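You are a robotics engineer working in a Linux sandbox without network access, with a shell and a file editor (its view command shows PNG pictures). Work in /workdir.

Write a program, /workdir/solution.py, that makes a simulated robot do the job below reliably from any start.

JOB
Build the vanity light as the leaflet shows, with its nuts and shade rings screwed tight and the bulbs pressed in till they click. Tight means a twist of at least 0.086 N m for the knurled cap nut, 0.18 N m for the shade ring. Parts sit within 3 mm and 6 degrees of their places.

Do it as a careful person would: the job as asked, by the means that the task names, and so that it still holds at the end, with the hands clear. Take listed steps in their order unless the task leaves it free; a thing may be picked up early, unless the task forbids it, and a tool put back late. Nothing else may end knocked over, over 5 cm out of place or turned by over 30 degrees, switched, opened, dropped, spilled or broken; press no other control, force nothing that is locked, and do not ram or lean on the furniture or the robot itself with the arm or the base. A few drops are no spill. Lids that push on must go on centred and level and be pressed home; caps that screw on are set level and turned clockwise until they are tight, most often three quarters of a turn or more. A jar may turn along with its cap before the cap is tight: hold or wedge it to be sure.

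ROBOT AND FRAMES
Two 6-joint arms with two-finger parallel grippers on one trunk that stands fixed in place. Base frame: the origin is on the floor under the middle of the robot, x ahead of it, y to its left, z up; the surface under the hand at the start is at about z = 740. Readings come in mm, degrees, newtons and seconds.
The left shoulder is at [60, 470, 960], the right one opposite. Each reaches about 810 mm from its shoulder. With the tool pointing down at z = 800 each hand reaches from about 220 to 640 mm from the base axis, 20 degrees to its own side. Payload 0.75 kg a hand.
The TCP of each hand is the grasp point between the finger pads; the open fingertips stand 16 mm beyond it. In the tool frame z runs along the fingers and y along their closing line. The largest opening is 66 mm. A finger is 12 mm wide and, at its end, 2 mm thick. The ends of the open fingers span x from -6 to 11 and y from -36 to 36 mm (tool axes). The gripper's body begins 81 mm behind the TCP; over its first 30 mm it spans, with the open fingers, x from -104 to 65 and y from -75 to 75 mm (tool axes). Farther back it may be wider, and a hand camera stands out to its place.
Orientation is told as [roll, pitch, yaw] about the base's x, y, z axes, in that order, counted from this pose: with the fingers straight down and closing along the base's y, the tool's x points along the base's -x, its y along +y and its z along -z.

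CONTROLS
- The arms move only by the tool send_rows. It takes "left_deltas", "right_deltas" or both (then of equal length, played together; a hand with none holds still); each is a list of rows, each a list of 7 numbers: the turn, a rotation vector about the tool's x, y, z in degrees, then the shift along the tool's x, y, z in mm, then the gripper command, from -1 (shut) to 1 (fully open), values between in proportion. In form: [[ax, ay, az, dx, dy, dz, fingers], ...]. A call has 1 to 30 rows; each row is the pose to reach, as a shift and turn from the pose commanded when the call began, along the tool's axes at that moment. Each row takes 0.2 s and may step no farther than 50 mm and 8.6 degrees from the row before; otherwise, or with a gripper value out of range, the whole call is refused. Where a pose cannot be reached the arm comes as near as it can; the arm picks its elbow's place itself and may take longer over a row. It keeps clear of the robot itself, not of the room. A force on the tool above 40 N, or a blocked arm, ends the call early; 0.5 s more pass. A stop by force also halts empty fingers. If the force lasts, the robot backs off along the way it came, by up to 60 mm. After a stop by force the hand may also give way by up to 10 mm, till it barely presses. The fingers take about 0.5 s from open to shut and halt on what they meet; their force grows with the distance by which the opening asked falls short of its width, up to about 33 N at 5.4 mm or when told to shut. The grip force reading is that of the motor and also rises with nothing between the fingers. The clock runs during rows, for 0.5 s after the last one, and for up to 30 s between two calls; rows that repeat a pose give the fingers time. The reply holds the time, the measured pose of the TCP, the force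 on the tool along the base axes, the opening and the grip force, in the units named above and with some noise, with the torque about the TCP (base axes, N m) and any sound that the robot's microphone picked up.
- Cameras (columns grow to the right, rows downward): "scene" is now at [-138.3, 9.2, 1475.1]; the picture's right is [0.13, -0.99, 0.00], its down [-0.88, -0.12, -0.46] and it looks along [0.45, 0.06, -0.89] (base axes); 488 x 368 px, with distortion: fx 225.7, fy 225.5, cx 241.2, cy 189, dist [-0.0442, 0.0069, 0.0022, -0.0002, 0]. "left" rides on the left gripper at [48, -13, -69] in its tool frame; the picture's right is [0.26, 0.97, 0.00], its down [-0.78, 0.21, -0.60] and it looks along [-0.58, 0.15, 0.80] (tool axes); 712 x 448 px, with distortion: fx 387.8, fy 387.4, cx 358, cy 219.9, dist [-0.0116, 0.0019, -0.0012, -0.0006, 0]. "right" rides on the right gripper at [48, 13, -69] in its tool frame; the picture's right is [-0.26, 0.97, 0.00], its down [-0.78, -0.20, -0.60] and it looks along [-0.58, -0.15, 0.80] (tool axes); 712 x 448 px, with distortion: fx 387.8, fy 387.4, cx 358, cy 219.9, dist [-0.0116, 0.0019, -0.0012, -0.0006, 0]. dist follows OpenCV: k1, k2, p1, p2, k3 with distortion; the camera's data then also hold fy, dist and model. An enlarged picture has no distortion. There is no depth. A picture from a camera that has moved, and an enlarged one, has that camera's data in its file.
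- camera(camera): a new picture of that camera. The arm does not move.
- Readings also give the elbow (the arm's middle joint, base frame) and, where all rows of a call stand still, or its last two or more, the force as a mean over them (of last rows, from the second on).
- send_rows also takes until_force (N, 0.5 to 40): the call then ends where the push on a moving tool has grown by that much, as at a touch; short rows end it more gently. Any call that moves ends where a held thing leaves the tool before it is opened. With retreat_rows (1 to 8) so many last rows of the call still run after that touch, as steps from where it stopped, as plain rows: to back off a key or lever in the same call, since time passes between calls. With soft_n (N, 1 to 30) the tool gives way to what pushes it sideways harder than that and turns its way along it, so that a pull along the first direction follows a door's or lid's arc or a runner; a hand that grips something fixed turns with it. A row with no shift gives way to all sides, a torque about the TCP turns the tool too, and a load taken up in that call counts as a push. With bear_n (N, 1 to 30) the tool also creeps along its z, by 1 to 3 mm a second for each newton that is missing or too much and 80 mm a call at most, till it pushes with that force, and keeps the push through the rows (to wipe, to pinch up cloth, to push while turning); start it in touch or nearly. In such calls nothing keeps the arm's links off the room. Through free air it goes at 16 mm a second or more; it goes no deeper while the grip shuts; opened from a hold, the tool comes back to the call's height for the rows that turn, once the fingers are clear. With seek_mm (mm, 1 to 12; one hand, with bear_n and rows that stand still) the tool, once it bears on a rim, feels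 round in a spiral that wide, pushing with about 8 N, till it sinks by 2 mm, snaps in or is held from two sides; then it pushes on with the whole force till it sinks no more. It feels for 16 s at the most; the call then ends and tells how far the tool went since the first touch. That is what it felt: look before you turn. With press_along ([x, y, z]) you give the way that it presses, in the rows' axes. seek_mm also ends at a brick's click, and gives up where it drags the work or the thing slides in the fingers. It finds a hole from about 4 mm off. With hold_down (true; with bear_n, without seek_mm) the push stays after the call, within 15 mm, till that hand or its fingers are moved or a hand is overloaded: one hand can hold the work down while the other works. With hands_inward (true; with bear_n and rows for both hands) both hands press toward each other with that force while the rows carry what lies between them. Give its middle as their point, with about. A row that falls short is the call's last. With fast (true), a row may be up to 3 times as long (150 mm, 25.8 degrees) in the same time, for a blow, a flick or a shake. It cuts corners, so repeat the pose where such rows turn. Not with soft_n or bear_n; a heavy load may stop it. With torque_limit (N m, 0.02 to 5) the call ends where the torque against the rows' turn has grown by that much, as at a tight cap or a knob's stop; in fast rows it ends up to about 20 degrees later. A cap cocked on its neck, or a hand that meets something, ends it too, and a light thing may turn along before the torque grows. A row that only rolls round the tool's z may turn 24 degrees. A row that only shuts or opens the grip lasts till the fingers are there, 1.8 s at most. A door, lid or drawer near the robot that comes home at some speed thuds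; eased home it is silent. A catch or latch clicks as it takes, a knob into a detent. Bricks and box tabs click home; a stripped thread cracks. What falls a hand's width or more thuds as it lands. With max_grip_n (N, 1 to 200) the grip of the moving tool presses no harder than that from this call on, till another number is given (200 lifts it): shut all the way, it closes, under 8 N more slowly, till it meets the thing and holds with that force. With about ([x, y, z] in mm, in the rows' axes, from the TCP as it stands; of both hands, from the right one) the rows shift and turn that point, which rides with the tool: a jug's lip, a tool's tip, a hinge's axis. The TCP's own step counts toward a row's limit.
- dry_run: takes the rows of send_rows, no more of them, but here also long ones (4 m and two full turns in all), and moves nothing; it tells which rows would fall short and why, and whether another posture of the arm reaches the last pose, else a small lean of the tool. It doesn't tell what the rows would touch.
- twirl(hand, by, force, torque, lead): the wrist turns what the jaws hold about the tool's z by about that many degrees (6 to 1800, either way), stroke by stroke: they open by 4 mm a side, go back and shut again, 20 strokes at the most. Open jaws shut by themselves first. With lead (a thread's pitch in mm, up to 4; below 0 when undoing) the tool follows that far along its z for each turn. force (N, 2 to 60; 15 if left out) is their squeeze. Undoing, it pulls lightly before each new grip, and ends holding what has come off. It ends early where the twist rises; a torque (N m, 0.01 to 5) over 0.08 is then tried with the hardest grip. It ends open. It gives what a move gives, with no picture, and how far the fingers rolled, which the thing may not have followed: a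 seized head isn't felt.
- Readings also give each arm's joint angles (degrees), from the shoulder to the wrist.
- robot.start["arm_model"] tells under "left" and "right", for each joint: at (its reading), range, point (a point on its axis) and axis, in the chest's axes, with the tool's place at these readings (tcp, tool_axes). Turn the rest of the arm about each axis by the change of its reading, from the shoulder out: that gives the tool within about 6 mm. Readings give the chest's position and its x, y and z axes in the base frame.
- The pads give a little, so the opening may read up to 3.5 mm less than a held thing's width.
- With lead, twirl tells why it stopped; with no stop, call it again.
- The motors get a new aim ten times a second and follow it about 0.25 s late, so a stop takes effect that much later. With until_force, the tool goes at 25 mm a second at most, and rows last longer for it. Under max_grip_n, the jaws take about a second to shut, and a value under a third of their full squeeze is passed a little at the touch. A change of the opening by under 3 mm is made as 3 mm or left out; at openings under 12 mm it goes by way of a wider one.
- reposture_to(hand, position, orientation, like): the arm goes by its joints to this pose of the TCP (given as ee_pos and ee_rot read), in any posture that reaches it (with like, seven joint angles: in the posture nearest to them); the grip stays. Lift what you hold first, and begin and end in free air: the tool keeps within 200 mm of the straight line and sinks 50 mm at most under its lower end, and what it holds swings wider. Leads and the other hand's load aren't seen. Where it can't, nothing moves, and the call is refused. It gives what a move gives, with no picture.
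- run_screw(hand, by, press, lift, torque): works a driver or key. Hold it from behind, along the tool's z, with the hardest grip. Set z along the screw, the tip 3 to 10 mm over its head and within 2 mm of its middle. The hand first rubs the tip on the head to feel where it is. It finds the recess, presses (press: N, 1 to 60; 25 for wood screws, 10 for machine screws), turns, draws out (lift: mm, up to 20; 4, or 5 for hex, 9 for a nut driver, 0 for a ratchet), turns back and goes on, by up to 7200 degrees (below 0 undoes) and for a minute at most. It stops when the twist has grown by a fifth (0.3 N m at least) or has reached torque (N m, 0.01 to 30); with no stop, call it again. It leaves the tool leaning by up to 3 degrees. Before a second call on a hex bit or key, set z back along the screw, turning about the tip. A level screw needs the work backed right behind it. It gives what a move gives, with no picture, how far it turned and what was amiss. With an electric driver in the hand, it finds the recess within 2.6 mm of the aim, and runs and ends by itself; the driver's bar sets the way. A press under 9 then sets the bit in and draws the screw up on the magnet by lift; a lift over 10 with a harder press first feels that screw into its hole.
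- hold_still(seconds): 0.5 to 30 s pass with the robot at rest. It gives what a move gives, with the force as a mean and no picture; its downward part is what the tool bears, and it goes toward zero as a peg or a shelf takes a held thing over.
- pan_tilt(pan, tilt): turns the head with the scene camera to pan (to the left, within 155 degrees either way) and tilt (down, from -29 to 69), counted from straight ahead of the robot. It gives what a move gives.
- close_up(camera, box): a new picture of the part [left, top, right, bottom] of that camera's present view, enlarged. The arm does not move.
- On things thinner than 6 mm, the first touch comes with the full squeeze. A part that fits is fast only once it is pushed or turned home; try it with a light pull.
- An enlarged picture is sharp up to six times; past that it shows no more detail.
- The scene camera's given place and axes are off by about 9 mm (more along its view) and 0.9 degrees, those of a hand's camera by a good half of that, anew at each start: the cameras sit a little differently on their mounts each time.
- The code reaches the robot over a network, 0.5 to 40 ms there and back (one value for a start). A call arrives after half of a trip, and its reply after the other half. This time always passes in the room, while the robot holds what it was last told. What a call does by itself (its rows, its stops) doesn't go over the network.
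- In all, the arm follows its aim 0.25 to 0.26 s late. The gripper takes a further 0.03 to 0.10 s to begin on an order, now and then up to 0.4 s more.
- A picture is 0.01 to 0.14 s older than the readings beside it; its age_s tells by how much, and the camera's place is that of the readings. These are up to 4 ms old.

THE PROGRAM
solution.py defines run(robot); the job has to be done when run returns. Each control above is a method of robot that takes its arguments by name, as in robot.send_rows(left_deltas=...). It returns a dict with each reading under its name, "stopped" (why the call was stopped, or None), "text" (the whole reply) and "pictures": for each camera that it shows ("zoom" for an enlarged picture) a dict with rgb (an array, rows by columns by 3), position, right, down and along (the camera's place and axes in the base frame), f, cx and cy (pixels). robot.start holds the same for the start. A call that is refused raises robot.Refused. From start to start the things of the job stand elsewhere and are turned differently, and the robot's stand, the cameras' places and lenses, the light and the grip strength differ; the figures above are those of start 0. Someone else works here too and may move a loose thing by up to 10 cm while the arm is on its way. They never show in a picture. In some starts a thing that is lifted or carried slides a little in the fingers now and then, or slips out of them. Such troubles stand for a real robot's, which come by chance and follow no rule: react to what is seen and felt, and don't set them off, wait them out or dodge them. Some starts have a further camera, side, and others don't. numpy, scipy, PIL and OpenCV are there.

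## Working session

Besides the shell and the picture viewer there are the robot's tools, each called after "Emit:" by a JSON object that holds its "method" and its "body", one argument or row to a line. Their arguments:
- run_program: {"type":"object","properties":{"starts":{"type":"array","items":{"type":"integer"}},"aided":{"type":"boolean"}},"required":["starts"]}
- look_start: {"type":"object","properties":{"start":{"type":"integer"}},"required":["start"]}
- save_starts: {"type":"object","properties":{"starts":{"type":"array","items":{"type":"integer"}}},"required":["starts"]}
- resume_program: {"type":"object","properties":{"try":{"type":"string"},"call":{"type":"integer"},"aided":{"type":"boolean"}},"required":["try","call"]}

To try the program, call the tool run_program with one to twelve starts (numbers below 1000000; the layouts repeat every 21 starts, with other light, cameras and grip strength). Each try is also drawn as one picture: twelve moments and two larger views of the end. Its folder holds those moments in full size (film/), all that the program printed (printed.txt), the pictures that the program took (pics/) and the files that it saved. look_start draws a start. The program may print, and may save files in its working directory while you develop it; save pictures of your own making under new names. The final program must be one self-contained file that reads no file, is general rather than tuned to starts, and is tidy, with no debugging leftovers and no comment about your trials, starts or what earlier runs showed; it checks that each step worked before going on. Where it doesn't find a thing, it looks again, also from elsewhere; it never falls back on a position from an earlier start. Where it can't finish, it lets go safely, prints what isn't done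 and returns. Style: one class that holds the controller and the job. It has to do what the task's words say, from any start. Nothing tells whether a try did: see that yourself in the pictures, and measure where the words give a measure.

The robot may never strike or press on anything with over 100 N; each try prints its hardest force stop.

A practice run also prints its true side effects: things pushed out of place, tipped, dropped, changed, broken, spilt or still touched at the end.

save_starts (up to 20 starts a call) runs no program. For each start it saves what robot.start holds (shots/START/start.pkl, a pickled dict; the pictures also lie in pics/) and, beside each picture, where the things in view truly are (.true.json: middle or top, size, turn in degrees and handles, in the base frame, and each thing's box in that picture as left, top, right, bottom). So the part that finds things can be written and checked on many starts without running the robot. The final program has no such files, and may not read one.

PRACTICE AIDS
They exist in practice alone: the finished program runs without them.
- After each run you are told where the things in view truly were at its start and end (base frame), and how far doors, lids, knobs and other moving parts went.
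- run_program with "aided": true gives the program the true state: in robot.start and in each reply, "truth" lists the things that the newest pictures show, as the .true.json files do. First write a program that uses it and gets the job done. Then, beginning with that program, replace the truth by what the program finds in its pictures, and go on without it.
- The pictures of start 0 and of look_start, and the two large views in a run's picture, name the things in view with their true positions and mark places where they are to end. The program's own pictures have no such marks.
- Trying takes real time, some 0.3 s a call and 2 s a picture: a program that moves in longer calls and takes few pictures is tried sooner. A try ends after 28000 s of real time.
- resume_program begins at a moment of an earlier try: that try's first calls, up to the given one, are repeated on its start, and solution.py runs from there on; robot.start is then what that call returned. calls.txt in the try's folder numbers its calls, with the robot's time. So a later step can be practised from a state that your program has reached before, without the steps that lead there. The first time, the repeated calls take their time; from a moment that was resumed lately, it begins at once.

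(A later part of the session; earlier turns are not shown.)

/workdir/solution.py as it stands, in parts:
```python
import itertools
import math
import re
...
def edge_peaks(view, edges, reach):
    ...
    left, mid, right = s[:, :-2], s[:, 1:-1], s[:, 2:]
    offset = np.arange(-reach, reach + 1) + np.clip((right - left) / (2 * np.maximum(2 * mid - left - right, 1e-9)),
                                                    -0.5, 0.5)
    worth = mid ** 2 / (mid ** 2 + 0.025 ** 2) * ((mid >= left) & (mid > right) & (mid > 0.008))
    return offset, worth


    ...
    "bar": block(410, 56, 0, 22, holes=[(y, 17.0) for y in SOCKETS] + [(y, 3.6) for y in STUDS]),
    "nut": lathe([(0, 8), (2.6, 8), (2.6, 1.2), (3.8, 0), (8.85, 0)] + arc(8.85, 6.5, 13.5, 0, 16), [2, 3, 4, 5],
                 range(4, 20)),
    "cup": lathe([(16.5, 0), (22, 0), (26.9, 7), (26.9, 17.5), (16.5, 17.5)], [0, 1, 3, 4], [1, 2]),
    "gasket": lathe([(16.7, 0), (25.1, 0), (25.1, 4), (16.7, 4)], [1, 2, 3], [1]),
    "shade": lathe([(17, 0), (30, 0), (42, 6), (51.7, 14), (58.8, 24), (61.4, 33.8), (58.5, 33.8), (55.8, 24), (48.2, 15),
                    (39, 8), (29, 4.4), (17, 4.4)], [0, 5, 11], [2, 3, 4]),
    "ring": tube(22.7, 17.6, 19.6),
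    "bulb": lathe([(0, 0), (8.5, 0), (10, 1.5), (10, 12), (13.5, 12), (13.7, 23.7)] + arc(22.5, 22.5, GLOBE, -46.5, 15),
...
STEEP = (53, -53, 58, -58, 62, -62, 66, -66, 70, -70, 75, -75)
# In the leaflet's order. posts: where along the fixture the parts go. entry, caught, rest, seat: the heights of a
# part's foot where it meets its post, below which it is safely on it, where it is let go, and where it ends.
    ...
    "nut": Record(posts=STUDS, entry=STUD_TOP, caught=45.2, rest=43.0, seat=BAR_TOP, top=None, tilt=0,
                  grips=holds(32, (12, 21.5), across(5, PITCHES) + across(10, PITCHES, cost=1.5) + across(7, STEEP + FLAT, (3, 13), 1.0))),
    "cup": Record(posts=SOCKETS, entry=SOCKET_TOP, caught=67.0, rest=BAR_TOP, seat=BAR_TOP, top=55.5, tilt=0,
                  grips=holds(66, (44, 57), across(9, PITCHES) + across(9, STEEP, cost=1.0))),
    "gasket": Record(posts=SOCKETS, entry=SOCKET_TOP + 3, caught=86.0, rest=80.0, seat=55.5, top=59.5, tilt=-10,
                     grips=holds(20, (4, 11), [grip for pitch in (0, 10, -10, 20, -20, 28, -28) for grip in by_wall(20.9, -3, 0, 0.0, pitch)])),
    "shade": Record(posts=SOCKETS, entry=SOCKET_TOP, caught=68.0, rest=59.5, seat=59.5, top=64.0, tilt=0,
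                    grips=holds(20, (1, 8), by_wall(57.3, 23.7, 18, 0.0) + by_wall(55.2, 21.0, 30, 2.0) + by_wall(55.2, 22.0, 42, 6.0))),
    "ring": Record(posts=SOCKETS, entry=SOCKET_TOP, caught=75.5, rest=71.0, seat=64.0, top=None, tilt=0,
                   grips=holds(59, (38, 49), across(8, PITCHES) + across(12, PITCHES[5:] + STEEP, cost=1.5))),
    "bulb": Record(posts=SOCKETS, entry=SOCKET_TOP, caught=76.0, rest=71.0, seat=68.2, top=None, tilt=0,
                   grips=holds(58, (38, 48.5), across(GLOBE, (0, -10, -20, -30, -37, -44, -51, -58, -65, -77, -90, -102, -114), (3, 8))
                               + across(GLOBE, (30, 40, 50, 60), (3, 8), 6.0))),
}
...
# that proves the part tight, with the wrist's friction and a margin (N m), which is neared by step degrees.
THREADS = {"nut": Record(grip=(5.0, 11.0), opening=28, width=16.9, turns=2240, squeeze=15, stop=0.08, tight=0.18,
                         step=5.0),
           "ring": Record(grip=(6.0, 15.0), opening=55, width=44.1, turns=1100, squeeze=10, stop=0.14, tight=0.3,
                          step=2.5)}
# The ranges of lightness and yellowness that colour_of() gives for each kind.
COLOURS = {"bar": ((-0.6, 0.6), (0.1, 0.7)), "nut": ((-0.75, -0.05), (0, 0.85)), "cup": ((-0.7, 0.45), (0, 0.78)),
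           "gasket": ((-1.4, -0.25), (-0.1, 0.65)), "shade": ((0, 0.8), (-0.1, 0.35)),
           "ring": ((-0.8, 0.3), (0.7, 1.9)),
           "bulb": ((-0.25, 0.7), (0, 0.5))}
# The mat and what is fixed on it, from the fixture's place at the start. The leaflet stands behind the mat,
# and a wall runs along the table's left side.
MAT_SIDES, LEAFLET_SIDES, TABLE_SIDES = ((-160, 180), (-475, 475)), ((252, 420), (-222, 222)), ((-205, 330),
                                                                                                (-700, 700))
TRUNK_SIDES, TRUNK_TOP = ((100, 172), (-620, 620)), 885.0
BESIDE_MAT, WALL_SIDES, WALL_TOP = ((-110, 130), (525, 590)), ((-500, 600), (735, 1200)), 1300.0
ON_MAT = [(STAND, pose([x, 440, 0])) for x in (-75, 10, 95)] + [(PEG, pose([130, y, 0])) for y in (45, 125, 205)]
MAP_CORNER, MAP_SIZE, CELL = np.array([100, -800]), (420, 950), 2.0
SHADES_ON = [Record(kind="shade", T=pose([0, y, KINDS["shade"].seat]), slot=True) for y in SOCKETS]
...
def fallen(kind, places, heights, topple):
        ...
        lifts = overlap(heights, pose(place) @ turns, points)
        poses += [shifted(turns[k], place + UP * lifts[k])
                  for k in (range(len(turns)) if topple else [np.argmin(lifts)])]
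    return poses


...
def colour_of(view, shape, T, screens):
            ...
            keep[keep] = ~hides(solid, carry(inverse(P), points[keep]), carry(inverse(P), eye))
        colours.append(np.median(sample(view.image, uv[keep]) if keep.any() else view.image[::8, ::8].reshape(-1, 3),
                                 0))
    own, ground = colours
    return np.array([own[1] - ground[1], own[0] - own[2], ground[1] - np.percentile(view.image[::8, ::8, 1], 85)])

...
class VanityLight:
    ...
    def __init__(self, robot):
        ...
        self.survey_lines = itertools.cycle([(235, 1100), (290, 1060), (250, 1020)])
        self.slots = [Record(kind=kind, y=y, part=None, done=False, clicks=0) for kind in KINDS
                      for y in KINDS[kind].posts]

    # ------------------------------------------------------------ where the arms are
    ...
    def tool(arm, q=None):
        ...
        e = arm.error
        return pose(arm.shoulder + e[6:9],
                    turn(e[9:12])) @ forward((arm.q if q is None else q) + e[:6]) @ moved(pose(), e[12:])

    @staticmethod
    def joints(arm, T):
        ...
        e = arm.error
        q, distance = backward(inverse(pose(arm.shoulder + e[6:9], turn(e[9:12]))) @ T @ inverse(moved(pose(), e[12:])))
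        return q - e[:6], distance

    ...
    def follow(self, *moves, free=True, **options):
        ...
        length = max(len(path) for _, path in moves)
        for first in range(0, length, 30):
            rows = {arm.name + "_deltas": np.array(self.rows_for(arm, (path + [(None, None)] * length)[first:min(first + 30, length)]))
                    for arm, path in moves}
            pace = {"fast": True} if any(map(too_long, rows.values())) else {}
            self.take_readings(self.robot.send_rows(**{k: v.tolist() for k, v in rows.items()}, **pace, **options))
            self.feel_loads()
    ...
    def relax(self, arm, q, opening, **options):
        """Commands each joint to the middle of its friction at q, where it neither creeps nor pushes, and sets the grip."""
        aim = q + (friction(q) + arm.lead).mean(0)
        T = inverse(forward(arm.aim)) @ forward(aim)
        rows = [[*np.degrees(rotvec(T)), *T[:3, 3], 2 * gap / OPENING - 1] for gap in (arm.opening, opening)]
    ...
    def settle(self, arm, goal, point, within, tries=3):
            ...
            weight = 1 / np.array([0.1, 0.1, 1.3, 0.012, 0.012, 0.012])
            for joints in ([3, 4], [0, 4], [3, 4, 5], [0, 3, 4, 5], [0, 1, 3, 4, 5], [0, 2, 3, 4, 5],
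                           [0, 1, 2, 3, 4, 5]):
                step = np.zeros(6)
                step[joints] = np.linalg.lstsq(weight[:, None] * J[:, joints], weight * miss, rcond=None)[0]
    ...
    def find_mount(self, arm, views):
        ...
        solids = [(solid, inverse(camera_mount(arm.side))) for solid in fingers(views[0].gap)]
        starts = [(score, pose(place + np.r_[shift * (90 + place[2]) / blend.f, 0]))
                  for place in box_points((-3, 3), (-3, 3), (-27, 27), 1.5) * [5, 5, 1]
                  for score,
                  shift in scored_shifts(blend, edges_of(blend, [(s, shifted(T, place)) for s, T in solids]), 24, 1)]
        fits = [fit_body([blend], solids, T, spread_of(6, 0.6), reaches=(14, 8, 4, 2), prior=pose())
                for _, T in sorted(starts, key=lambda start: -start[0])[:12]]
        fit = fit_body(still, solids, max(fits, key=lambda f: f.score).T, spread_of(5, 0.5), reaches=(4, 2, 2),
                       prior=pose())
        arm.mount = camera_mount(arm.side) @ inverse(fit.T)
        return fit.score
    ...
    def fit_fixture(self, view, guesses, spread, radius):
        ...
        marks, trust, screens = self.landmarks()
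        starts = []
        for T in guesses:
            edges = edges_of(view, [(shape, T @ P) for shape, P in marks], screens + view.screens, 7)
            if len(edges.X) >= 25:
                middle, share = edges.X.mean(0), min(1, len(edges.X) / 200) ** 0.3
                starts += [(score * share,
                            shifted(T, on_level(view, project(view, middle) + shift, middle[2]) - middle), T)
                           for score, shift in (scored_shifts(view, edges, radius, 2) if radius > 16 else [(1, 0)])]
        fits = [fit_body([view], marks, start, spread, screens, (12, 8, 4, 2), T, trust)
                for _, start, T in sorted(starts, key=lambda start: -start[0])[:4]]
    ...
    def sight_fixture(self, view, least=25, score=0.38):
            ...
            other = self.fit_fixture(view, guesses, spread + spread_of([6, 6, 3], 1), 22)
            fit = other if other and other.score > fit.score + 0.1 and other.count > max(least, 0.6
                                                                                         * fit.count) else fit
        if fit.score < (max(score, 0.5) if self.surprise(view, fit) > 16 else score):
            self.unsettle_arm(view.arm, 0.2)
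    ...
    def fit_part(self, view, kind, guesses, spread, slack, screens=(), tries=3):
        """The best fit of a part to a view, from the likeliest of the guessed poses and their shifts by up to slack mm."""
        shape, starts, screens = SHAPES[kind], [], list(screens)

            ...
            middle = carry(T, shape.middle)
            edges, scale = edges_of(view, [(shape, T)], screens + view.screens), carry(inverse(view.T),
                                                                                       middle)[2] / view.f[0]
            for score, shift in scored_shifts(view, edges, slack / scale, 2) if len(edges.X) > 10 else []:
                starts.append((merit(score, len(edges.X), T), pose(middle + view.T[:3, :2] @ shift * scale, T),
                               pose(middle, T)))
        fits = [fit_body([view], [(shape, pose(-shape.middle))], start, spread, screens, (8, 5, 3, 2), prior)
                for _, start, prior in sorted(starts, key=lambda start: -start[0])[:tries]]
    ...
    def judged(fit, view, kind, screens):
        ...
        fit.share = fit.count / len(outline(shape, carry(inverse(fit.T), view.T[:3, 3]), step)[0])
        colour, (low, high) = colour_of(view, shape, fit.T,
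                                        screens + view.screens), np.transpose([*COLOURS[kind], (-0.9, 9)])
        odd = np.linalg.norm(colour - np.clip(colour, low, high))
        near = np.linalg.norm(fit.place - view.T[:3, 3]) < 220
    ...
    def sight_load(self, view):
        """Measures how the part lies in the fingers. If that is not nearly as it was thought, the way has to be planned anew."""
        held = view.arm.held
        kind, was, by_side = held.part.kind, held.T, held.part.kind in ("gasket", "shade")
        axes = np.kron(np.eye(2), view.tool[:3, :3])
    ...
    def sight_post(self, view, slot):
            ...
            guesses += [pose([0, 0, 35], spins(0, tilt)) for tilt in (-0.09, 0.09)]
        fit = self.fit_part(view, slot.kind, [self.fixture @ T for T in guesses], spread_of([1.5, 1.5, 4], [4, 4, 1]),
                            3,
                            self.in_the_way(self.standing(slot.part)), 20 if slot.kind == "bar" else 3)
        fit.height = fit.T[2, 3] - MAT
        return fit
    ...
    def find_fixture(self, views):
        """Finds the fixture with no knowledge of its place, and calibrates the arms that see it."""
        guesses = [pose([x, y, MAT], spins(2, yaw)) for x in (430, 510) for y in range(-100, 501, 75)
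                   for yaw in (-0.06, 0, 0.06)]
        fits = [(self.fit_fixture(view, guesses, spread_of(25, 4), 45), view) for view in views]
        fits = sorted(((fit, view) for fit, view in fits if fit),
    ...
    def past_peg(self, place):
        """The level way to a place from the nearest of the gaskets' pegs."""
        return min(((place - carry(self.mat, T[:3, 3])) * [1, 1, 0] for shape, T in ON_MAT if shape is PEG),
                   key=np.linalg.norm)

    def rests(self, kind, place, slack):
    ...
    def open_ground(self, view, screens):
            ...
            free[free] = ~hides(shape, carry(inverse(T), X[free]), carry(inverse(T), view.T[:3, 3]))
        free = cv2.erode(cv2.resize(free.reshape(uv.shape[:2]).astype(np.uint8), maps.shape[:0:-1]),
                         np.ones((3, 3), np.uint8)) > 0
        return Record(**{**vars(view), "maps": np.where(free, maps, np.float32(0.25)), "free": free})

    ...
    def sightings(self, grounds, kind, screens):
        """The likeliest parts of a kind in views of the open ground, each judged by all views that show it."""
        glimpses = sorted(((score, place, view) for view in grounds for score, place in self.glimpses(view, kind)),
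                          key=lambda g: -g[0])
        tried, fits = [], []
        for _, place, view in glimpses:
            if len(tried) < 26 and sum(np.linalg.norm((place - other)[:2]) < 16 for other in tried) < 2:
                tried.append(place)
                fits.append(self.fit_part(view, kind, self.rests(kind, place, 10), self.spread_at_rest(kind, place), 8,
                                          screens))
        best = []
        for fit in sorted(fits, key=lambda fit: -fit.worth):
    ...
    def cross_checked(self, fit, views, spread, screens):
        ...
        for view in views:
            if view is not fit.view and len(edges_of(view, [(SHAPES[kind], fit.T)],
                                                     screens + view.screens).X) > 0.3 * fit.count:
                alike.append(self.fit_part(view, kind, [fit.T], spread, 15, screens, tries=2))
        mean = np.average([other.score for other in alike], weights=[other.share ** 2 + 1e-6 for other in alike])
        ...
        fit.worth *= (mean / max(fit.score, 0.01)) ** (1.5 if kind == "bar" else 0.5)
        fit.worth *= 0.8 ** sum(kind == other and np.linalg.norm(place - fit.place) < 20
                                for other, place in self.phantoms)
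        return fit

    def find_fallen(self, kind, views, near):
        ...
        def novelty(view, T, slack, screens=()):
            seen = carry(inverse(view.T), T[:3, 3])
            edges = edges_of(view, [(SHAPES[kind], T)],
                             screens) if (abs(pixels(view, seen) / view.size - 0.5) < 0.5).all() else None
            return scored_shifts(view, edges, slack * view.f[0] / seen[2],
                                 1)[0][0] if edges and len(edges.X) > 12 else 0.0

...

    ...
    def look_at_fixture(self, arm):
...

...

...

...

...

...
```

```bash
cd /workdir; sed -n 251,500p src/work.py
```

```text
    def take_post(self, slot, height, opening, roll, pad):
        """Brings the fingers to just over a post, with the last joint at roll degrees and its axis pad mm
        beside the post's. Returns the arm, and its pose with the fingertips at that height."""
        for look in (True, False):
            arm, T = self.over_post(slot, height)
            T = self.tool(arm, np.r_[self.joints(arm, T)[0][:5], math.radians(roll)]) @ pose([-pad, 0, 0])
            if look:
                self.fly(arm, self.tool(arm, self.raised(arm, T @ pose([0, 0, -45]), 1)), opening)
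                if self.sight_fixture(self.snap(arm)) is False and slot.tries > 1:
                    slot.tries = 0
                    self.look_at_fixture(arm)
                    raise Hitch("the fixture was not where it had been")
        self.note('POST', slot.kind, slot.y, arm.name, self.told(arm, T))  #dbg
        slot.tries += 1
        return arm, T

    def push_home(self, slot, lean):
        """Pushes down a part that has stuck on its socket, with a finger on each side of the socket. The finger on
        the high side of a part that leans levels it, and draws it to the middle."""
        spec, (arm, T) = KINDS[slot.kind], self.over_post(slot, SOCKET_TOP)
        x, y, _ = lean @ T[:3, :3]
        roll = (math.degrees(self.joints(arm, T)[0][5] + math.atan2(-x, y)) + 90) % 180 - 90
        arm, T = self.take_post(slot, SOCKET_TOP + 14, 42, roll, 4.5)
        aside = lean * 3 / max(np.linalg.norm(lean), 0.25)
        self.go(arm, shifted(T, aside), pace=0.4)
        self.settle(arm, shifted(T, aside), [4, 0, FINGERTIP], 1.0)
        self.go(arm, shifted(T, aside - UP * 7), shifted(T, -aside - UP * 17),
                shifted(T, UP * (spec.top - SOCKET_TOP - 20)),
                pace=0.07, free=False)
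        height = carry(inverse(self.fixture) @ self.tool(arm), [4, 0, FINGERTIP])[2]
        self.note('    pushed to %.1f' % height, 'want', spec.top, self.reply[arm.name + '_force'])  #dbg
        self.unsettle_fixture(1, 0.3)
        self.let_go(arm, 42)
        if not -3.5 < height - spec.top < 4.5:
            raise Hitch(f"the {slot.kind} was not felt on its seat")
        slot.done = slot.kind != "gasket"

    def roll(self, arm, end, opening, step=23.9, **options):
        """Sets the grip, and then turns the last joint alone to the angle end, in steps (degrees)."""
        aim, by = arm.aim, end - math.degrees(arm.aim[5])
        angles = np.linspace(0, by, min(math.ceil(abs(by) / step), 29) + 1)[int(opening == arm.opening):]
        rows = [[0, 0, float(angle), 0, 0, 0, 2 * opening / OPENING - 1] for angle in angles]
        arm.aim, arm.opening, arm.way[5] = np.r_[aim[:5], math.radians(end)], opening, by > 0
        self.take_readings(self.robot.send_rows(**{arm.name + "_deltas": rows}, **options))

    def take_thread(self, slot, foot, roll, pad):
        """Brings open fingers down round a nut or a ring whose foot is at that height."""
        thread = THREADS[slot.kind]
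        arm, T = self.take_post(slot, max(foot + thread.grip[0], KINDS[slot.kind].seat + 7), thread.opening, roll, pad)
        self.go(arm, T @ pose([0, 0, -20]), T, pace=0.4)
        self.settle(arm, T, [0, 0, FINGERTIP], 0.8)
        return arm

    def holds_thread(self, arm, slot):
        """Whether the fingers grip the nut or ring squarely, clear of what is below it."""
        spec, thread = KINDS[slot.kind], THREADS[slot.kind]
        tips = carry(inverse(self.fixture) @ self.tool(arm), [0, 0, FINGERTIP]) - [0, slot.y, 0]
        self.note('      grip', arm.gap, tips, 'twist %.3f' % self.twist(arm), 'turned %.0f' % slot.turned)  #dbg
        return (abs(arm.gap - thread.width) < 2 and np.linalg.norm(tips[:2]) < 7.5
                and spec.seat + 1.5 < tips[2] < slot.part.T[2, 3] + thread.grip[1])

    def leave_thread(self, arm, slot):
        self.unsettle_fixture(2, 0.5)
        self.relax(arm, arm.q, THREADS[slot.kind].opening, max_grip_n=200)
        self.let_go(arm, THREADS[slot.kind].opening)

    def run_down(self, slot):
        """Turns a nut or a ring clockwise, stroke by stroke, till it meets its seat or the hand has to be set anew."""
        spec, thread = KINDS[slot.kind], THREADS[slot.kind]
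        arm, strokes = self.take_thread(slot, slot.part.T[2, 3], -160, 0.8), 0
        level = arm.q[1:3]
        while strokes < 12:
            self.relax(arm, np.r_[arm.q[0], level, arm.q[3:]], 0, max_grip_n=thread.squeeze)
            bare = arm.gap < thread.width - 8
            if not self.holds_thread(arm, slot):
                break
            before, near = arm.q[5], slot.turned > thread.turns - 450
            self.roll(arm, 135, 0, 10.5 if near else 23.9, torque_limit=thread.stop)
            strokes, slot.tries = strokes + 1, 0
            slot.turned += max(math.degrees(arm.q[5] - before), 60)
            slot.part.T[2, 3] = np.interp(slot.turned, [0, thread.turns], [spec.rest, spec.seat])
            if not self.holds_thread(arm, slot) or self.reply["stopped"] or self.twist(arm) > 0.6 * thread.tight:
                slot.snug = slot.turned > 0.7 * thread.turns
                break
            self.roll(arm, -160, thread.opening)
        self.leave_thread(arm, slot)
        if not strokes:
            if slot.tries > (1 if bare else 3):
                self.forget(slot.part)
            raise Hitch(f"the fingers missed the {slot.kind} on its post")
        if slot.turned > thread.turns + 900:
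            slot.snug = True
            raise Hitch(f"the {slot.kind} does not meet its seat")

    def tighten(self, slot):
        """Turns a nut or a ring on in small steps, with the hardest grip, till the torque proves it tight."""
        thread, twists = THREADS[slot.kind], [0.0]
        arm = self.take_thread(slot, slot.part.T[2, 3], -25, 3.5)
        self.relax(arm, arm.q, 0, max_grip_n=200)
        while self.holds_thread(arm, slot) and len(twists) * thread.step < 50:
            slot.done = min(twists[-2:]) > 0.7 * thread.tight and np.mean(twists[-2:]) > thread.tight
            if slot.done:
                slot.part.T[2, 3] = KINDS[slot.kind].seat
                break
            self.roll(arm, math.degrees(arm.aim[5]) + thread.step, 0)
            twists.append(self.twist(arm))
        self.leave_thread(arm, slot)
        if slot.done:
            return
        slot.snug = max(twists) > 0.7 * thread.tight
        if slot.snug or slot.turned < thread.turns + 900:
            raise Hitch(f"the {slot.kind} is not tight yet")
        if slot.kind in UPENDED:
            self.unmount(slot, self.pose_of(slot.part) @ UPENDED[slot.kind])
        else:
            self.forget(slot.part)
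        raise Hitch(f"the {slot.kind} does not take the thread: it may be upside down")

    def twist(self, arm):
        """The torque with which the part resists a clockwise turn."""
        return -float(self.tool(arm)[:3, 2] @ self.reply[arm.name + "_ft_torque"])

    def press(self, slot):
        """Presses a bulb down by its top till it clicks, and steers against the arm's drift under that load."""
        arm, T = self.take_post(slot, KINDS["bulb"].rest + GLOBE + 21.4, 14, 0, 5)
        hover, aside = shifted(T, UP * 6), np.zeros(3)
        self.go(arm, hover, pace=0.4)
        self.settle(arm, hover, [4, 0, FINGERTIP], 1.0)
        for depth in (4, 8, 12, 16, 21, 27, 34, 41):
            self.go(arm, shifted(T, aside - UP * depth), pace=0.2, free=False)
            *drift, sunk = (T - self.tool(arm))[:3, 3]
            aside[:2] += 0.6 * np.array(drift)
            self.note('    press', depth, difference(self.tool(arm), T) * D6, self.reply[arm.name + '_force'])  #dbg
            if self.clicks > slot.clicks or self.reply["stopped"] or sunk > 10:
                break
        self.unsettle_fixture(1, 0.3)
        self.let_go(arm, 14)
        self.grip(arm, OPENING)
        fit = self.sight_post(self.snap(arm), slot)
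        if self.clicks == slot.clicks and slot.tries < 3:
            if sunk > 10 and fit.score < 0.5:
                self.forget(slot.part)
            raise Hitch("the bulb did not click")
        if self.clicks == slot.clicks:
            print("A bulb was pressed three times, but no click was heard.")
        slot.part.T[2, 3], slot.done = KINDS["bulb"].seat, True

    # ------------------------------------------------------------ the job

    def finish(self, slot):
        """Takes a part that is on its post a step further home."""
        if slot.kind in THREADS:
            (self.tighten if slot.snug else self.run_down)(slot)
        else:
            (self.press if slot.kind == "bulb" else self.check_seat)(slot)

    def advance(self, kind):
        """Takes the next step toward having all parts of a kind mounted. One that lies askew may block a post,
        and is taken first."""
        holder = next((arm for arm in self.arms if arm.held), None)
        begun = next((slot for slot in self.slots if slot.part and not slot.done), None)
        if holder:
            self.deliver(holder)
        elif self.lost:
            self.search(self.lost.pop())
        elif begun:
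            self.finish(begun)
        elif self.perched() and kind != "bulb":
            self.pick(self.perched(), early=True)
        elif not self.loose(kind):
            self.search(kind)
        elif kind == "shade" and len(self.loose(kind)) == 3 and self.shut_in():
            self.pick(self.shut_in(), early=True)
        else:
            self.pick([part for part in self.loose(kind) if part.askew] or self.loose(kind))

    def persist(self, done, step, *arguments):
        """Repeats a step till done() holds. A refused call, or a fit that breaks down, counts as a hitch.
        It gives up after too many hitches or steps."""
        hitches = 0
        for _ in range(120):
            if done():
                return
            try:
                step(*arguments)
            except (Hitch, ValueError, self.robot.Refused) as hitch:
                self.note('HITCH', hitch if isinstance(hitch, Hitch) else 'ERROR ' + __import__('traceback').format_exc())  #dbg
                print(f"At {self.reply['time_s']:.0f} s: {hitch}.")
                hitches += 1
                if not isinstance(hitch, Hitch):
                    self.take_bearings()
                if hitches > 18:
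                    raise Hitch(hitch) from hitch
        raise Hitch("the work does not get on")

    def build(self):
        self.persist(lambda: self.parts, self.survey)
        for kind in KINDS:
            self.persist(lambda: all(slot.done for slot in self.slots if slot.kind == kind), self.advance, kind)
            for arm in self.arms:
                arm.blocked.clear()

    def withdraw(self, arm):
        """Sets down what the hand holds, and takes the hand out of the way."""
        if arm.held:
            arm.held.misses += 2
            self.put_down(arm, self.way_down(arm).goal)
        self.fly(arm, self.parking(arm), OPENING)
        arm.parked = True

    def work(self):
        try:
            self.build()
        except Hitch as hitch:
            print(f"Stopped: {hitch}.")
        for arm in sorted(self.arms, key=lambda arm: not arm.held) if self.fixture is not None else ():
            try:
                self.persist(lambda: arm.parked and not arm.held, self.withdraw, arm)
            except Hitch as hitch:
                print(f"The {arm.name} hand could not be withdrawn: {hitch}.")
        undone = [slot.kind for slot in self.slots if not slot.done]
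        print("Not done: " + ", ".join(undone) + "." if undone else "The vanity light is built.")


def run(robot):
    VanityLight(robot).work()
```

```bash
cd /workdir; cat sub.py; cp -r src old/src_032pre; cat > ed9.py <<'EOF'
from sub import sub

# ---- vision
sub('vision', 'import itertools\n', '''"""Builds the vanity light from its parts, in the leaflet's order, with the two hand cameras and both arms.

Things are found by fitting models of them to the edges in the pictures. Each sight of the fixture also calibrates
the arm that took the picture. Every step is checked by sight, grip width, height, torque or sound, and is tried
again if it fails. Lengths are in mm; angles are in radians unless a name or a comment says degrees.
"""
import itertools
''')
sub('vision', '''    offset = np.arange(-reach, reach + 1) + np.clip((right - left) / (2 * np.maximum(2 * mid - left - right, 1e-9)),
                                                    -0.5, 0.5)
''', '''    sharpness = np.maximum(2 * mid - left - right, 1e-9)
    offset = np.arange(-reach, reach + 1) + np.clip((right - left) / (2 * sharpness), -0.5, 0.5)
''')

# ---- things
sub('things', '''    "shade": lathe([(17, 0), (30, 0), (42, 6), (51.7, 14), (58.8, 24), (61.4, 33.8), (58.5, 33.8), (55.8, 24), (48.2, 15),
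                    (39, 8), (29, 4.4), (17, 4.4)], [0, 5, 11], [2, 3, 4]),
''', '''    "shade": lathe([(17, 0), (30, 0), (42, 6), (51.7, 14), (58.8, 24), (61.4, 33.8),
                    (58.5, 33.8), (55.8, 24), (48.2, 15), (39, 8), (29, 4.4), (17, 4.4)], [0, 5, 11], [2, 3, 4]),
''')
sub('things', '''    "nut": lathe([(0, 8), (2.6, 8), (2.6, 1.2), (3.8, 0), (8.85, 0)] + arc(8.85, 6.5, 13.5, 0, 16), [2, 3, 4, 5],
                 range(4, 20)),
''', '''    "nut": lathe([(0, 8), (2.6, 8), (2.6, 1.2), (3.8, 0), (8.85, 0)] + arc(8.85, 6.5, 13.5, 0, 16),
                 [2, 3, 4, 5], range(4, 20)),
''')
sub('things', '''                  grips=holds(32, (12, 21.5), across(5, PITCHES) + across(10, PITCHES, cost=1.5) + across(7, STEEP + FLAT, (3, 13), 1.0))),
''', '''                  grips=holds(32, (12, 21.5), across(5, PITCHES) + across(10, PITCHES, cost=1.5)
                              + across(7, STEEP + FLAT, (3, 13), 1.0))),
''')
sub('things', '''                     grips=holds(20, (4, 11), [grip for pitch in (0, 10, -10, 20, -20, 28, -28) for grip in by_wall(20.9, -3, 0, 0.0, pitch)])),
''', '''                     grips=holds(20, (4, 11), [grip for pitch in PITCHES[:7]
                                               for grip in by_wall(20.9, -3, 0, 0.0, pitch)])),
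''')
sub('things', '''                    grips=holds(20, (1, 8), by_wall(57.3, 23.7, 18, 0.0) + by_wall(55.2, 21.0, 30, 2.0) + by_wall(55.2, 22.0, 42, 6.0))),
''', '''                    grips=holds(20, (1, 8), by_wall(57.3, 23.7, 18, 0.0) + by_wall(55.2, 21.0, 30, 2.0)
                                + by_wall(55.2, 22.0, 42, 6.0))),
''')
sub('things', '''                   grips=holds(58, (38, 48.5), across(GLOBE, (0, -10, -20, -30, -37, -44, -51, -58, -65, -77, -90, -102, -114), (3, 8))
''', '''                   grips=holds(58, (38, 48.5), across(GLOBE, BULB_PITCHES, (3, 8))
''')
sub('things', '''# In the leaflet's order.''', '''BULB_PITCHES = (0, -10, -20, -30, -37, -44, -51, -58, -65, -77, -90, -102, -114)
# In the leaflet's order.''')
sub('things', '''THREADS = {"nut": Record(grip=(5.0, 11.0), opening=28, width=16.9, turns=2240, squeeze=15, stop=0.08, tight=0.18,
                         step=5.0),
           "ring": Record(grip=(6.0, 15.0), opening=55, width=44.1, turns=1100, squeeze=10, stop=0.14, tight=0.3,
                          step=2.5)}
''', '''THREADS = {
    "nut": Record(grip=(5.0, 11.0), opening=28, width=16.9, turns=2240, squeeze=15, stop=0.08, tight=0.18, step=5.0),
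    "ring": Record(grip=(6.0, 15.0), opening=55, width=44.1, turns=1100, squeeze=10, stop=0.14, tight=0.3, step=2.5),
}
''')
sub('things', '''           "ring": ((-0.8, 0.3), (0.7, 1.9)),
           "bulb": ((-0.25, 0.7), (0, 0.5))}
''', '''           "ring": ((-0.8, 0.3), (0.7, 1.9)), "bulb": ((-0.25, 0.7), (0, 0.5))}
''')
sub('things', '''# The mat and what is fixed on it, from the fixture's place at the start. The leaflet stands behind the mat,
# and a wall runs along the table's left side.
MAT_SIDES, LEAFLET_SIDES, TABLE_SIDES = ((-160, 180), (-475, 475)), ((252, 420), (-222, 222)), ((-205, 330),
                                                                                                (-700, 700))
TRUNK_SIDES, TRUNK_TOP = ((100, 172), (-620, 620)), 885.0
BESIDE_MAT, WALL_SIDES, WALL_TOP = ((-110, 130), (525, 590)), ((-500, 600), (735, 1200)), 1300.0
ON_MAT = [(STAND, pose([x, 440, 0])) for x in (-75, 10, 95)] + [(PEG, pose([130, y, 0])) for y in (45, 125, 205)]
''', '''# The mat and what is fixed on it, counted from where the fixture is first found. The leaflet stands behind the mat,
# and a wall runs along the table's left side.
MAT_SIDES, BESIDE_MAT = ((-160, 180), (-475, 475)), ((-110, 130), (525, 590))
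TABLE_SIDES, LEAFLET_SIDES = ((-205, 330), (-700, 700)), ((252, 420), (-222, 222))
WALL_SIDES, WALL_TOP = ((-500, 600), (735, 1200)), 1300.0
ON_MAT = [(STAND, pose([x, 440, 0])) for x in (-75, 10, 95)] + [(PEG, pose([130, y, 0])) for y in (45, 125, 205)]
# The room that the hands leave to the trunk, and the extent of the height maps, in the base frame.
TRUNK_SIDES, TRUNK_TOP = ((100, 172), (-620, 620)), 885.0
''')
sub('things', '''        colours.append(np.median(sample(view.image, uv[keep]) if keep.any() else view.image[::8, ::8].reshape(-1, 3),
                                 0))
''', '''        shown = sample(view.image, uv[keep]) if keep.any() else view.image[::8, ::8].reshape(-1, 3)
        colours.append(np.median(shown, 0))
''')
sub('things', '''        poses += [shifted(turns[k], place + UP * lifts[k])
                  for k in (range(len(turns)) if topple else [np.argmin(lifts)])]
''', '''        likely = range(len(turns)) if topple else [np.argmin(lifts)]
        poses += [shifted(turns[k], place + UP * lifts[k]) for k in likely]
''')

# ---- job
sub('job', '''        self.slots = [Record(kind=kind, y=y, part=None, done=False, clicks=0) for kind in KINDS
                      for y in KINDS[kind].posts]
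''', '''        self.slots = [Record(kind=kind, y=y, part=None, done=False, clicks=0)
                      for kind in KINDS for y in KINDS[kind].posts]
''')
sub('job', '''        return pose(arm.shoulder + e[6:9],
                    turn(e[9:12])) @ forward((arm.q if q is None else q) + e[:6]) @ moved(pose(), e[12:])
''', '''        foot = pose(arm.shoulder + e[6:9], turn(e[9:12]))
        return foot @ forward((arm.q if q is None else q) + e[:6]) @ moved(pose(), e[12:])
''')
sub('job', '''        q, distance = backward(inverse(pose(arm.shoulder + e[6:9], turn(e[9:12]))) @ T @ inverse(moved(pose(), e[12:])))
''', '''        foot = pose(arm.shoulder + e[6:9], turn(e[9:12]))
        q, distance = backward(inverse(foot) @ T @ inverse(moved(pose(), e[12:])))
''')
sub('job', '''        for first in range(0, length, 30):
            rows = {arm.name + "_deltas": np.array(self.rows_for(arm, (path + [(None, None)] * length)[first:min(first + 30, length)]))
                    for arm, path in moves}
''', '''        padded = [(arm, path + [(None, None)] * (length - len(path))) for arm, path in moves]
        for k in range(0, length, 30):
            rows = {arm.name + "_deltas": np.array(self.rows_for(arm, path[k:k + 30])) for arm, path in padded}
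''')
sub('job', '''**{k: v.tolist() for k, v in rows.items()}, **pace''', '''**{name: v.tolist() for name, v in rows.items()}, **pace''')
sub('job', '''        """Commands each joint to the middle of its friction at q, where it neither creeps nor pushes, and sets the grip."""
''', '''        """Commands each joint to the middle of its friction at q, where it neither creeps nor pushes,
        and sets the grip."""
''')
sub('job', '''            for joints in ([3, 4], [0, 4], [3, 4, 5], [0, 3, 4, 5], [0, 1, 3, 4, 5], [0, 2, 3, 4, 5],
                           [0, 1, 2, 3, 4, 5]):
''', '''            for joints in ([3, 4], [0, 4], [3, 4, 5], [0, 3, 4, 5], [0, 1, 3, 4, 5], [0, 2, 3, 4, 5], [*range(6)]):
''')

# ---- look
sub('look', '''        starts = [(score, pose(place + np.r_[shift * (90 + place[2]) / blend.f, 0]))
                  for place in box_points((-3, 3), (-3, 3), (-27, 27), 1.5) * [5, 5, 1]
                  for score,
                  shift in scored_shifts(blend, edges_of(blend, [(s, shifted(T, place)) for s, T in solids]), 24, 1)]
''', '''        starts = []
        for place in box_points((-3, 3), (-3, 3), (-27, 27), 1.5) * [5, 5, 1]:
            edges = edges_of(blend, [(solid, shifted(T, place)) for solid, T in solids])
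            starts += [(score, pose(place + np.r_[shift * (90 + place[2]) / blend.f, 0]))
                       for score, shift in scored_shifts(blend, edges, 24, 1)]
''')
sub('look', '''        fit = fit_body(still, solids, max(fits, key=lambda f: f.score).T, spread_of(5, 0.5), reaches=(4, 2, 2),
                       prior=pose())
''', '''        best = max(fits, key=lambda fit: fit.score)
        fit = fit_body(still, solids, best.T, spread_of(5, 0.5), reaches=(4, 2, 2), prior=pose())
''')
sub('look', '''                starts += [(score * share,
                            shifted(T, on_level(view, project(view, middle) + shift, middle[2]) - middle), T)
                           for score, shift in (scored_shifts(view, edges, radius, 2) if radius > 16 else [(1, 0)])]
''', '''                for score, shift in scored_shifts(view, edges, radius, 2) if radius > 16 else [(1, 0)]:
                    place = on_level(view, project(view, middle) + shift, middle[2])
                    starts.append((score * share, shifted(T, place - middle), T))
''')
sub('look', '''            fit = other if other and other.score > fit.score + 0.1 and other.count > max(least, 0.6
                                                                                         * fit.count) else fit
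''', '''            if other and other.score > fit.score + 0.1 and other.count > max(least, 0.6 * fit.count):
                fit = other
''')
sub('look', '''        """The best fit of a part to a view, from the likeliest of the guessed poses and their shifts by up to slack mm."""
''', '''        """The best fit of a part to a view, from the likeliest guessed poses, each shifted by up to slack mm."""
''')
sub('look', '''            edges, scale = edges_of(view, [(shape, T)], screens + view.screens), carry(inverse(view.T),
                                                                                       middle)[2] / view.f[0]
            for score, shift in scored_shifts(view, edges, slack / scale, 2) if len(edges.X) > 10 else []:
                starts.append((merit(score, len(edges.X), T), pose(middle + view.T[:3, :2] @ shift * scale, T),
                               pose(middle, T)))
''', '''            edges = edges_of(view, [(shape, T)], screens + view.screens)
            scale = carry(inverse(view.T), middle)[2] / view.f[0]
            for score, shift in scored_shifts(view, edges, slack / scale, 2) if len(edges.X) > 10 else []:
                place = middle + view.T[:3, :2] @ shift * scale
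                starts.append((merit(score, len(edges.X), T), pose(place, T), pose(middle, T)))
''')
sub('look', '''        colour, (low, high) = colour_of(view, shape, fit.T,
                                        screens + view.screens), np.transpose([*COLOURS[kind], (-0.9, 9)])
''', '''        colour = colour_of(view, shape, fit.T, screens + view.screens)
        low, high = np.transpose([*COLOURS[kind], (-0.9, 9)])
''')
sub('look', '''        """Measures how the part lies in the fingers. If that is not nearly as it was thought, the way has to be planned anew."""
''', '''        """Measures how the part lies in the fingers. If that is not nearly as it was thought,
        the way has to be planned anew."""
''')
sub('look', '''        fit = self.fit_part(view, slot.kind, [self.fixture @ T for T in guesses], spread_of([1.5, 1.5, 4], [4, 4, 1]),
                            3,
                            self.in_the_way(self.standing(slot.part)), 20 if slot.kind == "bar" else 3)
''', '''        spread, screens = spread_of([1.5, 1.5, 4], [4, 4, 1]), self.in_the_way(self.standing(slot.part))
        fit = self.fit_part(view, slot.kind, [self.fixture @ T for T in guesses], spread, 3, screens,
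                            tries=20 if slot.kind == "bar" else 3)
''')

# ---- survey
sub('survey', '''        guesses = [pose([x, y, MAT], spins(2, yaw)) for x in (430, 510) for y in range(-100, 501, 75)
                   for yaw in (-0.06, 0, 0.06)]
''', '''        guesses = [pose([x, y, MAT], spins(2, yaw))
                   for x in (430, 510) for y in range(-100, 501, 75) for yaw in (-0.06, 0, 0.06)]
''')
sub('survey', '''        return min(((place - carry(self.mat, T[:3, 3])) * [1, 1, 0] for shape, T in ON_MAT if shape is PEG),
                   key=np.linalg.norm)
''', '''        pegs = [carry(self.mat, T[:3, 3]) for shape, T in ON_MAT if shape is PEG]
        return min(((place - peg) * [1, 1, 0] for peg in pegs), key=np.linalg.norm)
''')
sub('survey', '''        free = cv2.erode(cv2.resize(free.reshape(uv.shape[:2]).astype(np.uint8), maps.shape[:0:-1]),
                         np.ones((3, 3), np.uint8)) > 0
''', '''        free = cv2.resize(free.reshape(uv.shape[:2]).astype(np.uint8), maps.shape[:0:-1])
        free = cv2.erode(free, np.ones((3, 3), np.uint8)) > 0
''')
sub('survey', '''        glimpses = sorted(((score, place, view) for view in grounds for score, place in self.glimpses(view, kind)),
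                          key=lambda g: -g[0])
        tried, fits = [], []
        for _, place, view in glimpses:
''', '''        glimpses = [(score, place, view) for view in grounds for score, place in self.glimpses(view, kind)]
        tried, fits = [], []
        for _, place, view in sorted(glimpses, key=lambda glimpse: -glimpse[0]):
''')
sub('survey', '''                fits.append(self.fit_part(view, kind, self.rests(kind, place, 10), self.spread_at_rest(kind, place), 8,
                                          screens))
''', '''                spread = self.spread_at_rest(kind, place)
                fits.append(self.fit_part(view, kind, self.rests(kind, place, 10), spread, 8, screens))
''')
sub('survey', '''            if view is not fit.view and len(edges_of(view, [(SHAPES[kind], fit.T)],
                                                     screens + view.screens).X) > 0.3 * fit.count:
''', '''            if view is fit.view:
                continue
            if len(edges_of(view, [(SHAPES[kind], fit.T)], screens + view.screens).X) > 0.3 * fit.count:
''')
sub('survey', '''        fit.worth *= 0.8 ** sum(kind == other and np.linalg.norm(place - fit.place) < 20
                                for other, place in self.phantoms)
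''', '''        misled = [place for other, place in self.phantoms if other == kind]
        fit.worth *= 0.8 ** sum(np.linalg.norm(place - fit.place) < 20 for place in misled)
''')
sub('survey', '''            seen = carry(inverse(view.T), T[:3, 3])
            edges = edges_of(view, [(SHAPES[kind], T)],
                             screens) if (abs(pixels(view, seen) / view.size - 0.5) < 0.5).all() else None
            return scored_shifts(view, edges, slack * view.f[0] / seen[2],
                                 1)[0][0] if edges and len(edges.X) > 12 else 0.0
''', '''            """How well the part, within slack mm of the pose T, accounts for edges that nothing else explains."""
            seen = carry(inverse(view.T), T[:3, 3])
            if not (abs(pixels(view, seen) / view.size - 0.5) < 0.5).all():
                return 0.0
            edges = edges_of(view, [(SHAPES[kind], T)], screens)
            return scored_shifts(view, edges, slack * view.f[0] / seen[2], 1)[0][0] if len(edges.X) > 12 else 0.0
''')
sub('survey', '''            if fit.worth > (0.5 if fit.score > 0.75 else 0.6) and novelty(fit.view, fit.T, 0,
                                                                          screens + fit.view.screens) > 0.5:
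''', '''            likely = fit.worth > (0.5 if fit.score > 0.75 else 0.6)
            if likely and novelty(fit.view, fit.T, 0, screens + fit.view.screens) > 0.5:
''')
sub('survey', '''        """Looks for the fixture from above, where it is expected and then all round, from one viewpoint after another."""
        points = [self.viewpoint(arm, carry(self.fixture, [0, y, 0]), twist) for y in (-140, 0, 140)
                  for twist in (0, -0.6, 0.6)]
''', '''        """Looks for the fixture where it is expected and then all round, from one viewpoint after another."""
        points = [self.viewpoint(arm, carry(self.fixture, [0, y, 0]), twist)
                  for y in (-140, 0, 140) for twist in (0, -0.6, 0.6)]
''')
sub('survey', '''            guesses = [moved(self.fixture, [x, y, 0, 0, 0, yaw]) for x in (-70, 0, 70) for y in (-70, 0, 70)
                       for yaw in np.arange(-3, 4) * 0.07]
''', '''            guesses = [moved(self.fixture, [x, y, 0, 0, 0, yaw])
                       for x in (-70, 0, 70) for y in (-70, 0, 70) for yaw in np.arange(-3, 4) * 0.07]
''')

# ---- plan
sub('plan', '''        able = ((q > LIMITS[0])
                & (q < LIMITS[1])).all((0, -1)) & (distance < REACH).all(0) & (np.ptp(q[..., 5], axis=0) < 1)
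        shunned = sum(np.maximum(1 - abs(q[:, able] - other).max(-1) / 0.7, 0).max(0, initial=0)
                      for other in arm.blocked)
''', '''        within = ((q > LIMITS[0]) & (q < LIMITS[1])).all((0, -1))
        able = within & (distance < REACH).all(0) & (np.ptp(q[..., 5], axis=0) < 1)
        shunned = sum(np.maximum(1 - abs(q[:, able] - other).max(-1) / 0.7, 0).max(0, initial=0)
                      for other in arm.blocked)
''')
sub('plan', '''        cost = np.full(able.shape, np.inf)
        cost[able] = (np.maximum(distance[0] - 530, 0) ** 2 / 400 + np.maximum(distance.max(0) - 575, 0) / 6
                      + (lean / 28) ** 2
                      + np.maximum(0.6 - q[:, 4], 0) * 10 + 0.7 * abs(q[:, 3]) + 0.25 * abs(q[:, 5])
                      + np.maximum(abs(q[:, 5]) - 2.6, 0) * 10
                      + np.where(touch < 14, touch, 4 * touch) + 0.7 * knock + np.maximum(knock - 10, 0) * 3
                      + np.maximum(260 - distance.min(0, initial=260), 0) / 4 + 8 * shunned)
''', '''        stretch = np.maximum(distance[0] - 530, 0) ** 2 / 400 + np.maximum(distance.max(0) - 575, 0) / 6
        cramp = np.maximum(260 - distance.min(0, initial=260), 0) / 4
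        bend = np.maximum(0.6 - q[:, 4], 0) * 10 + 0.7 * abs(q[:, 3])
        roll = 0.25 * abs(q[:, 5]) + np.maximum(abs(q[:, 5]) - 2.6, 0) * 10
        contact = np.where(touch < 14, touch, 4 * touch) + 0.7 * knock + np.maximum(knock - 10, 0) * 3
        cost = np.full(able.shape, np.inf)
        cost[able] = stretch + cramp + (lean / 28) ** 2 + bend + roll + contact + 8 * shunned
''')
sub('plan', '''        for slot in self.slots:
            if slot.kind == kind and slot.part is None:
                cost, poses = self.stances(arm, kind, self.fixture @ pose([0, slot.y, spec.rest]),
                                           [regrip(grip, tilt @ grip.T) for grip in grips], ground,
                                           [spec.entry - spec.rest + 25])
''', '''        grips = [regrip(grip, tilt @ grip.T) for grip in grips]
        for slot in self.slots:
            if slot.kind == kind and slot.part is None:
                P = self.fixture @ pose([0, slot.y, spec.rest])
                cost, poses = self.stances(arm, kind, P, grips, ground, [spec.entry - spec.rest + 25])
''')
sub('plan', '''            room.append(cv2.distanceTransform((abs(ground.tight - level) < 2).astype(np.uint8), cv2.DIST_L2,
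                                              5)[cells(X[-1])] * CELL)
''', '''            free = (abs(ground.tight - level) < 2).astype(np.uint8)
            room.append(cv2.distanceTransform(free, cv2.DIST_L2, 5)[cells(X[-1])] * CELL)
''')
sub('plan', '''            onward = np.min([option.cost for option in self.slot_options(taker, kind, own, ground)],
                            0) + [g.cost for g in own]
''', '''            slots = self.slot_options(taker, kind, own, ground)
            onward = np.min([option.cost for option in slots], 0) + [grip.cost for grip in own]
''')
sub('plan', '''        threaded = part.kind == "gasket" and (part.T[2, 3] > MAT + 25
                                              or np.linalg.norm(self.past_peg(part.T[:3, 3])) < 46)
        grips = RIM_GRIPS if threaded else KINDS[part.kind].grips
        return [regrip(grip, UPENDED[part.kind] @ grip.T)
                for grip in grips] if part.kind in UPENDED and part.T[2, 2] < -0.3 else grips
''', '''        """The grips that suit a part as it lies: a gasket may be on a socket or a peg, a cup or ring upside down."""
        if part.kind == "gasket" and (part.T[2, 3] > MAT + 25 or np.linalg.norm(self.past_peg(part.T[:3, 3])) < 46):
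            return RIM_GRIPS
        if part.kind in UPENDED and part.T[2, 2] < -0.3:
            return [regrip(grip, UPENDED[part.kind] @ grip.T) for grip in KINDS[part.kind].grips]
        return KINDS[part.kind].grips
''')
sub('plan', '''        grips = self.grips_for(part)
        cost, poses = self.stances(arm, part.kind, part.T, grips, ground)
        return cost + [grip.cost + 3 * part.failed.count(k) + 2 * len(part.failed)
                       for k, grip in enumerate(grips)], poses
''', '''        """For each grip on a part, its cost, which grows with each failure, and the part's pose spun for it."""
        grips = self.grips_for(part)
        cost, poses = self.stances(arm, part.kind, part.T, grips, ground)
        extra = [grip.cost + 3 * part.failed.count(k) + 2 * len(part.failed) for k, grip in enumerate(grips)]
        return cost + extra, poses
''')
sub('plan', '''        near = [other for other in self.standing(part) if not other.slot
                and np.linalg.norm(other.T[:3, 3] - part.T[:3, 3]) < 220]
''', '''        near = [other for other in self.standing(part)
                if not other.slot and np.linalg.norm(other.T[:3, 3] - part.T[:3, 3]) < 220]
''')
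sub('plan', '''        return [bulb for bulb in self.loose("bulb") if not bulb.failed
                and -28 < self.past_mat(carry(bulb.T, UP * GLOBE))[0] < 8]
''', '''        return [bulb for bulb in self.loose("bulb")
                if not bulb.failed and -28 < self.past_mat(carry(bulb.T, UP * GLOBE))[0] < 8]
''')
sub('plan', '''            T = pose(point, spins(2, bearing) @ spins(1, -lean)
                     @ DOWN) @ pose([0, 0, -FINGERTIP]) @ moved(pose(), arm.error[12:])
''', '''            R = spins(2, bearing) @ spins(1, -lean) @ DOWN
            T = pose(point, R) @ pose([0, 0, -FINGERTIP]) @ moved(pose(), arm.error[12:])
''')

# ---- work
sub('work', '''        """Lifts a gasket off its peg or socket in small steps of the shoulder, while the wrist keeps it from rubbing there.
        It collapses as it comes free: the fingers need time to follow, and must not clamp the peg then.
        Tells whether it came up."""
''', '''        """Lifts a gasket off its peg or socket in small steps of the shoulder, while the wrist keeps it from rubbing
        there. It collapses as it comes free: the fingers need time to follow, and must not clamp the peg then.
        Tells whether it came up."""
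''')
sub('work', '''        held.part.T = pose([*P[:2, 3], MAT],
                           swing(P[:3, 2], UP) @ P[:3, :3]) if goal[2, 2] > 0.8 else pose([*P[:2, 3], goal[2, 3]], goal)
''', '''        if goal[2, 2] > 0.8:
            held.part.T = pose([*P[:2, 3], MAT], swing(P[:3, 2], UP) @ P[:3, :3])
        else:
            held.part.T = pose([*P[:2, 3], goal[2, 3]], goal)
''')
sub('work', '''        part.T = pose([0, slot.y, getattr(KINDS[slot.kind], "seat" if slot.kind == "gasket" else "rest")],
                      spun if slot.kind == "bar" else None)
''', '''        height = KINDS[slot.kind].seat if slot.kind == "gasket" else KINDS[slot.kind].rest
        part.T = pose([0, slot.y, height], spun if slot.kind == "bar" else None)
''')
sub('work', '''        self.go(arm, shifted(T, aside - UP * 7), shifted(T, -aside - UP * 17),
                shifted(T, UP * (spec.top - SOCKET_TOP - 20)),
                pace=0.07, free=False)
''', '''        home = shifted(T, UP * (spec.top - SOCKET_TOP - 20))
        self.go(arm, shifted(T, aside - UP * 7), shifted(T, -aside - UP * 17), home, pace=0.07, free=False)
''')
EOF
python3 ed9.py && python3 build.py final && awk 'length>120{print FILENAME": "FNR": "length}' solution.py; python3 -m pyflakes solution.py 2>&1 | head; grep -n -B1 -A3 "surprise = \|told = " solution.py | head -40
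```

```text
def sub(f,a,b):
    f='/workdir/src/'+f+'.py' if '.' not in f else f
    s=open(f).read(); assert s.count(a)==1,(f,s.count(a),a); open(f,'w').write(s.replace(a,b))
solution.py: 892: 121
python3.13: No module named pyflakes
900-        for arm, _ in moves if free else ():
901:            surprise = arm.aim - arm.q - self.lead(arm, arm.q)
902-            arm.sure = arm.sure and (abs(surprise * arm.asked) < LOST).all()
903-            if arm.sure and self.joints(arm, self.tool(arm))[1] < 550:
904-                arm.lead[arm.way, range(6)] += 0.15 * np.clip(surprise, -0.006, 0.006) * arm.asked
```

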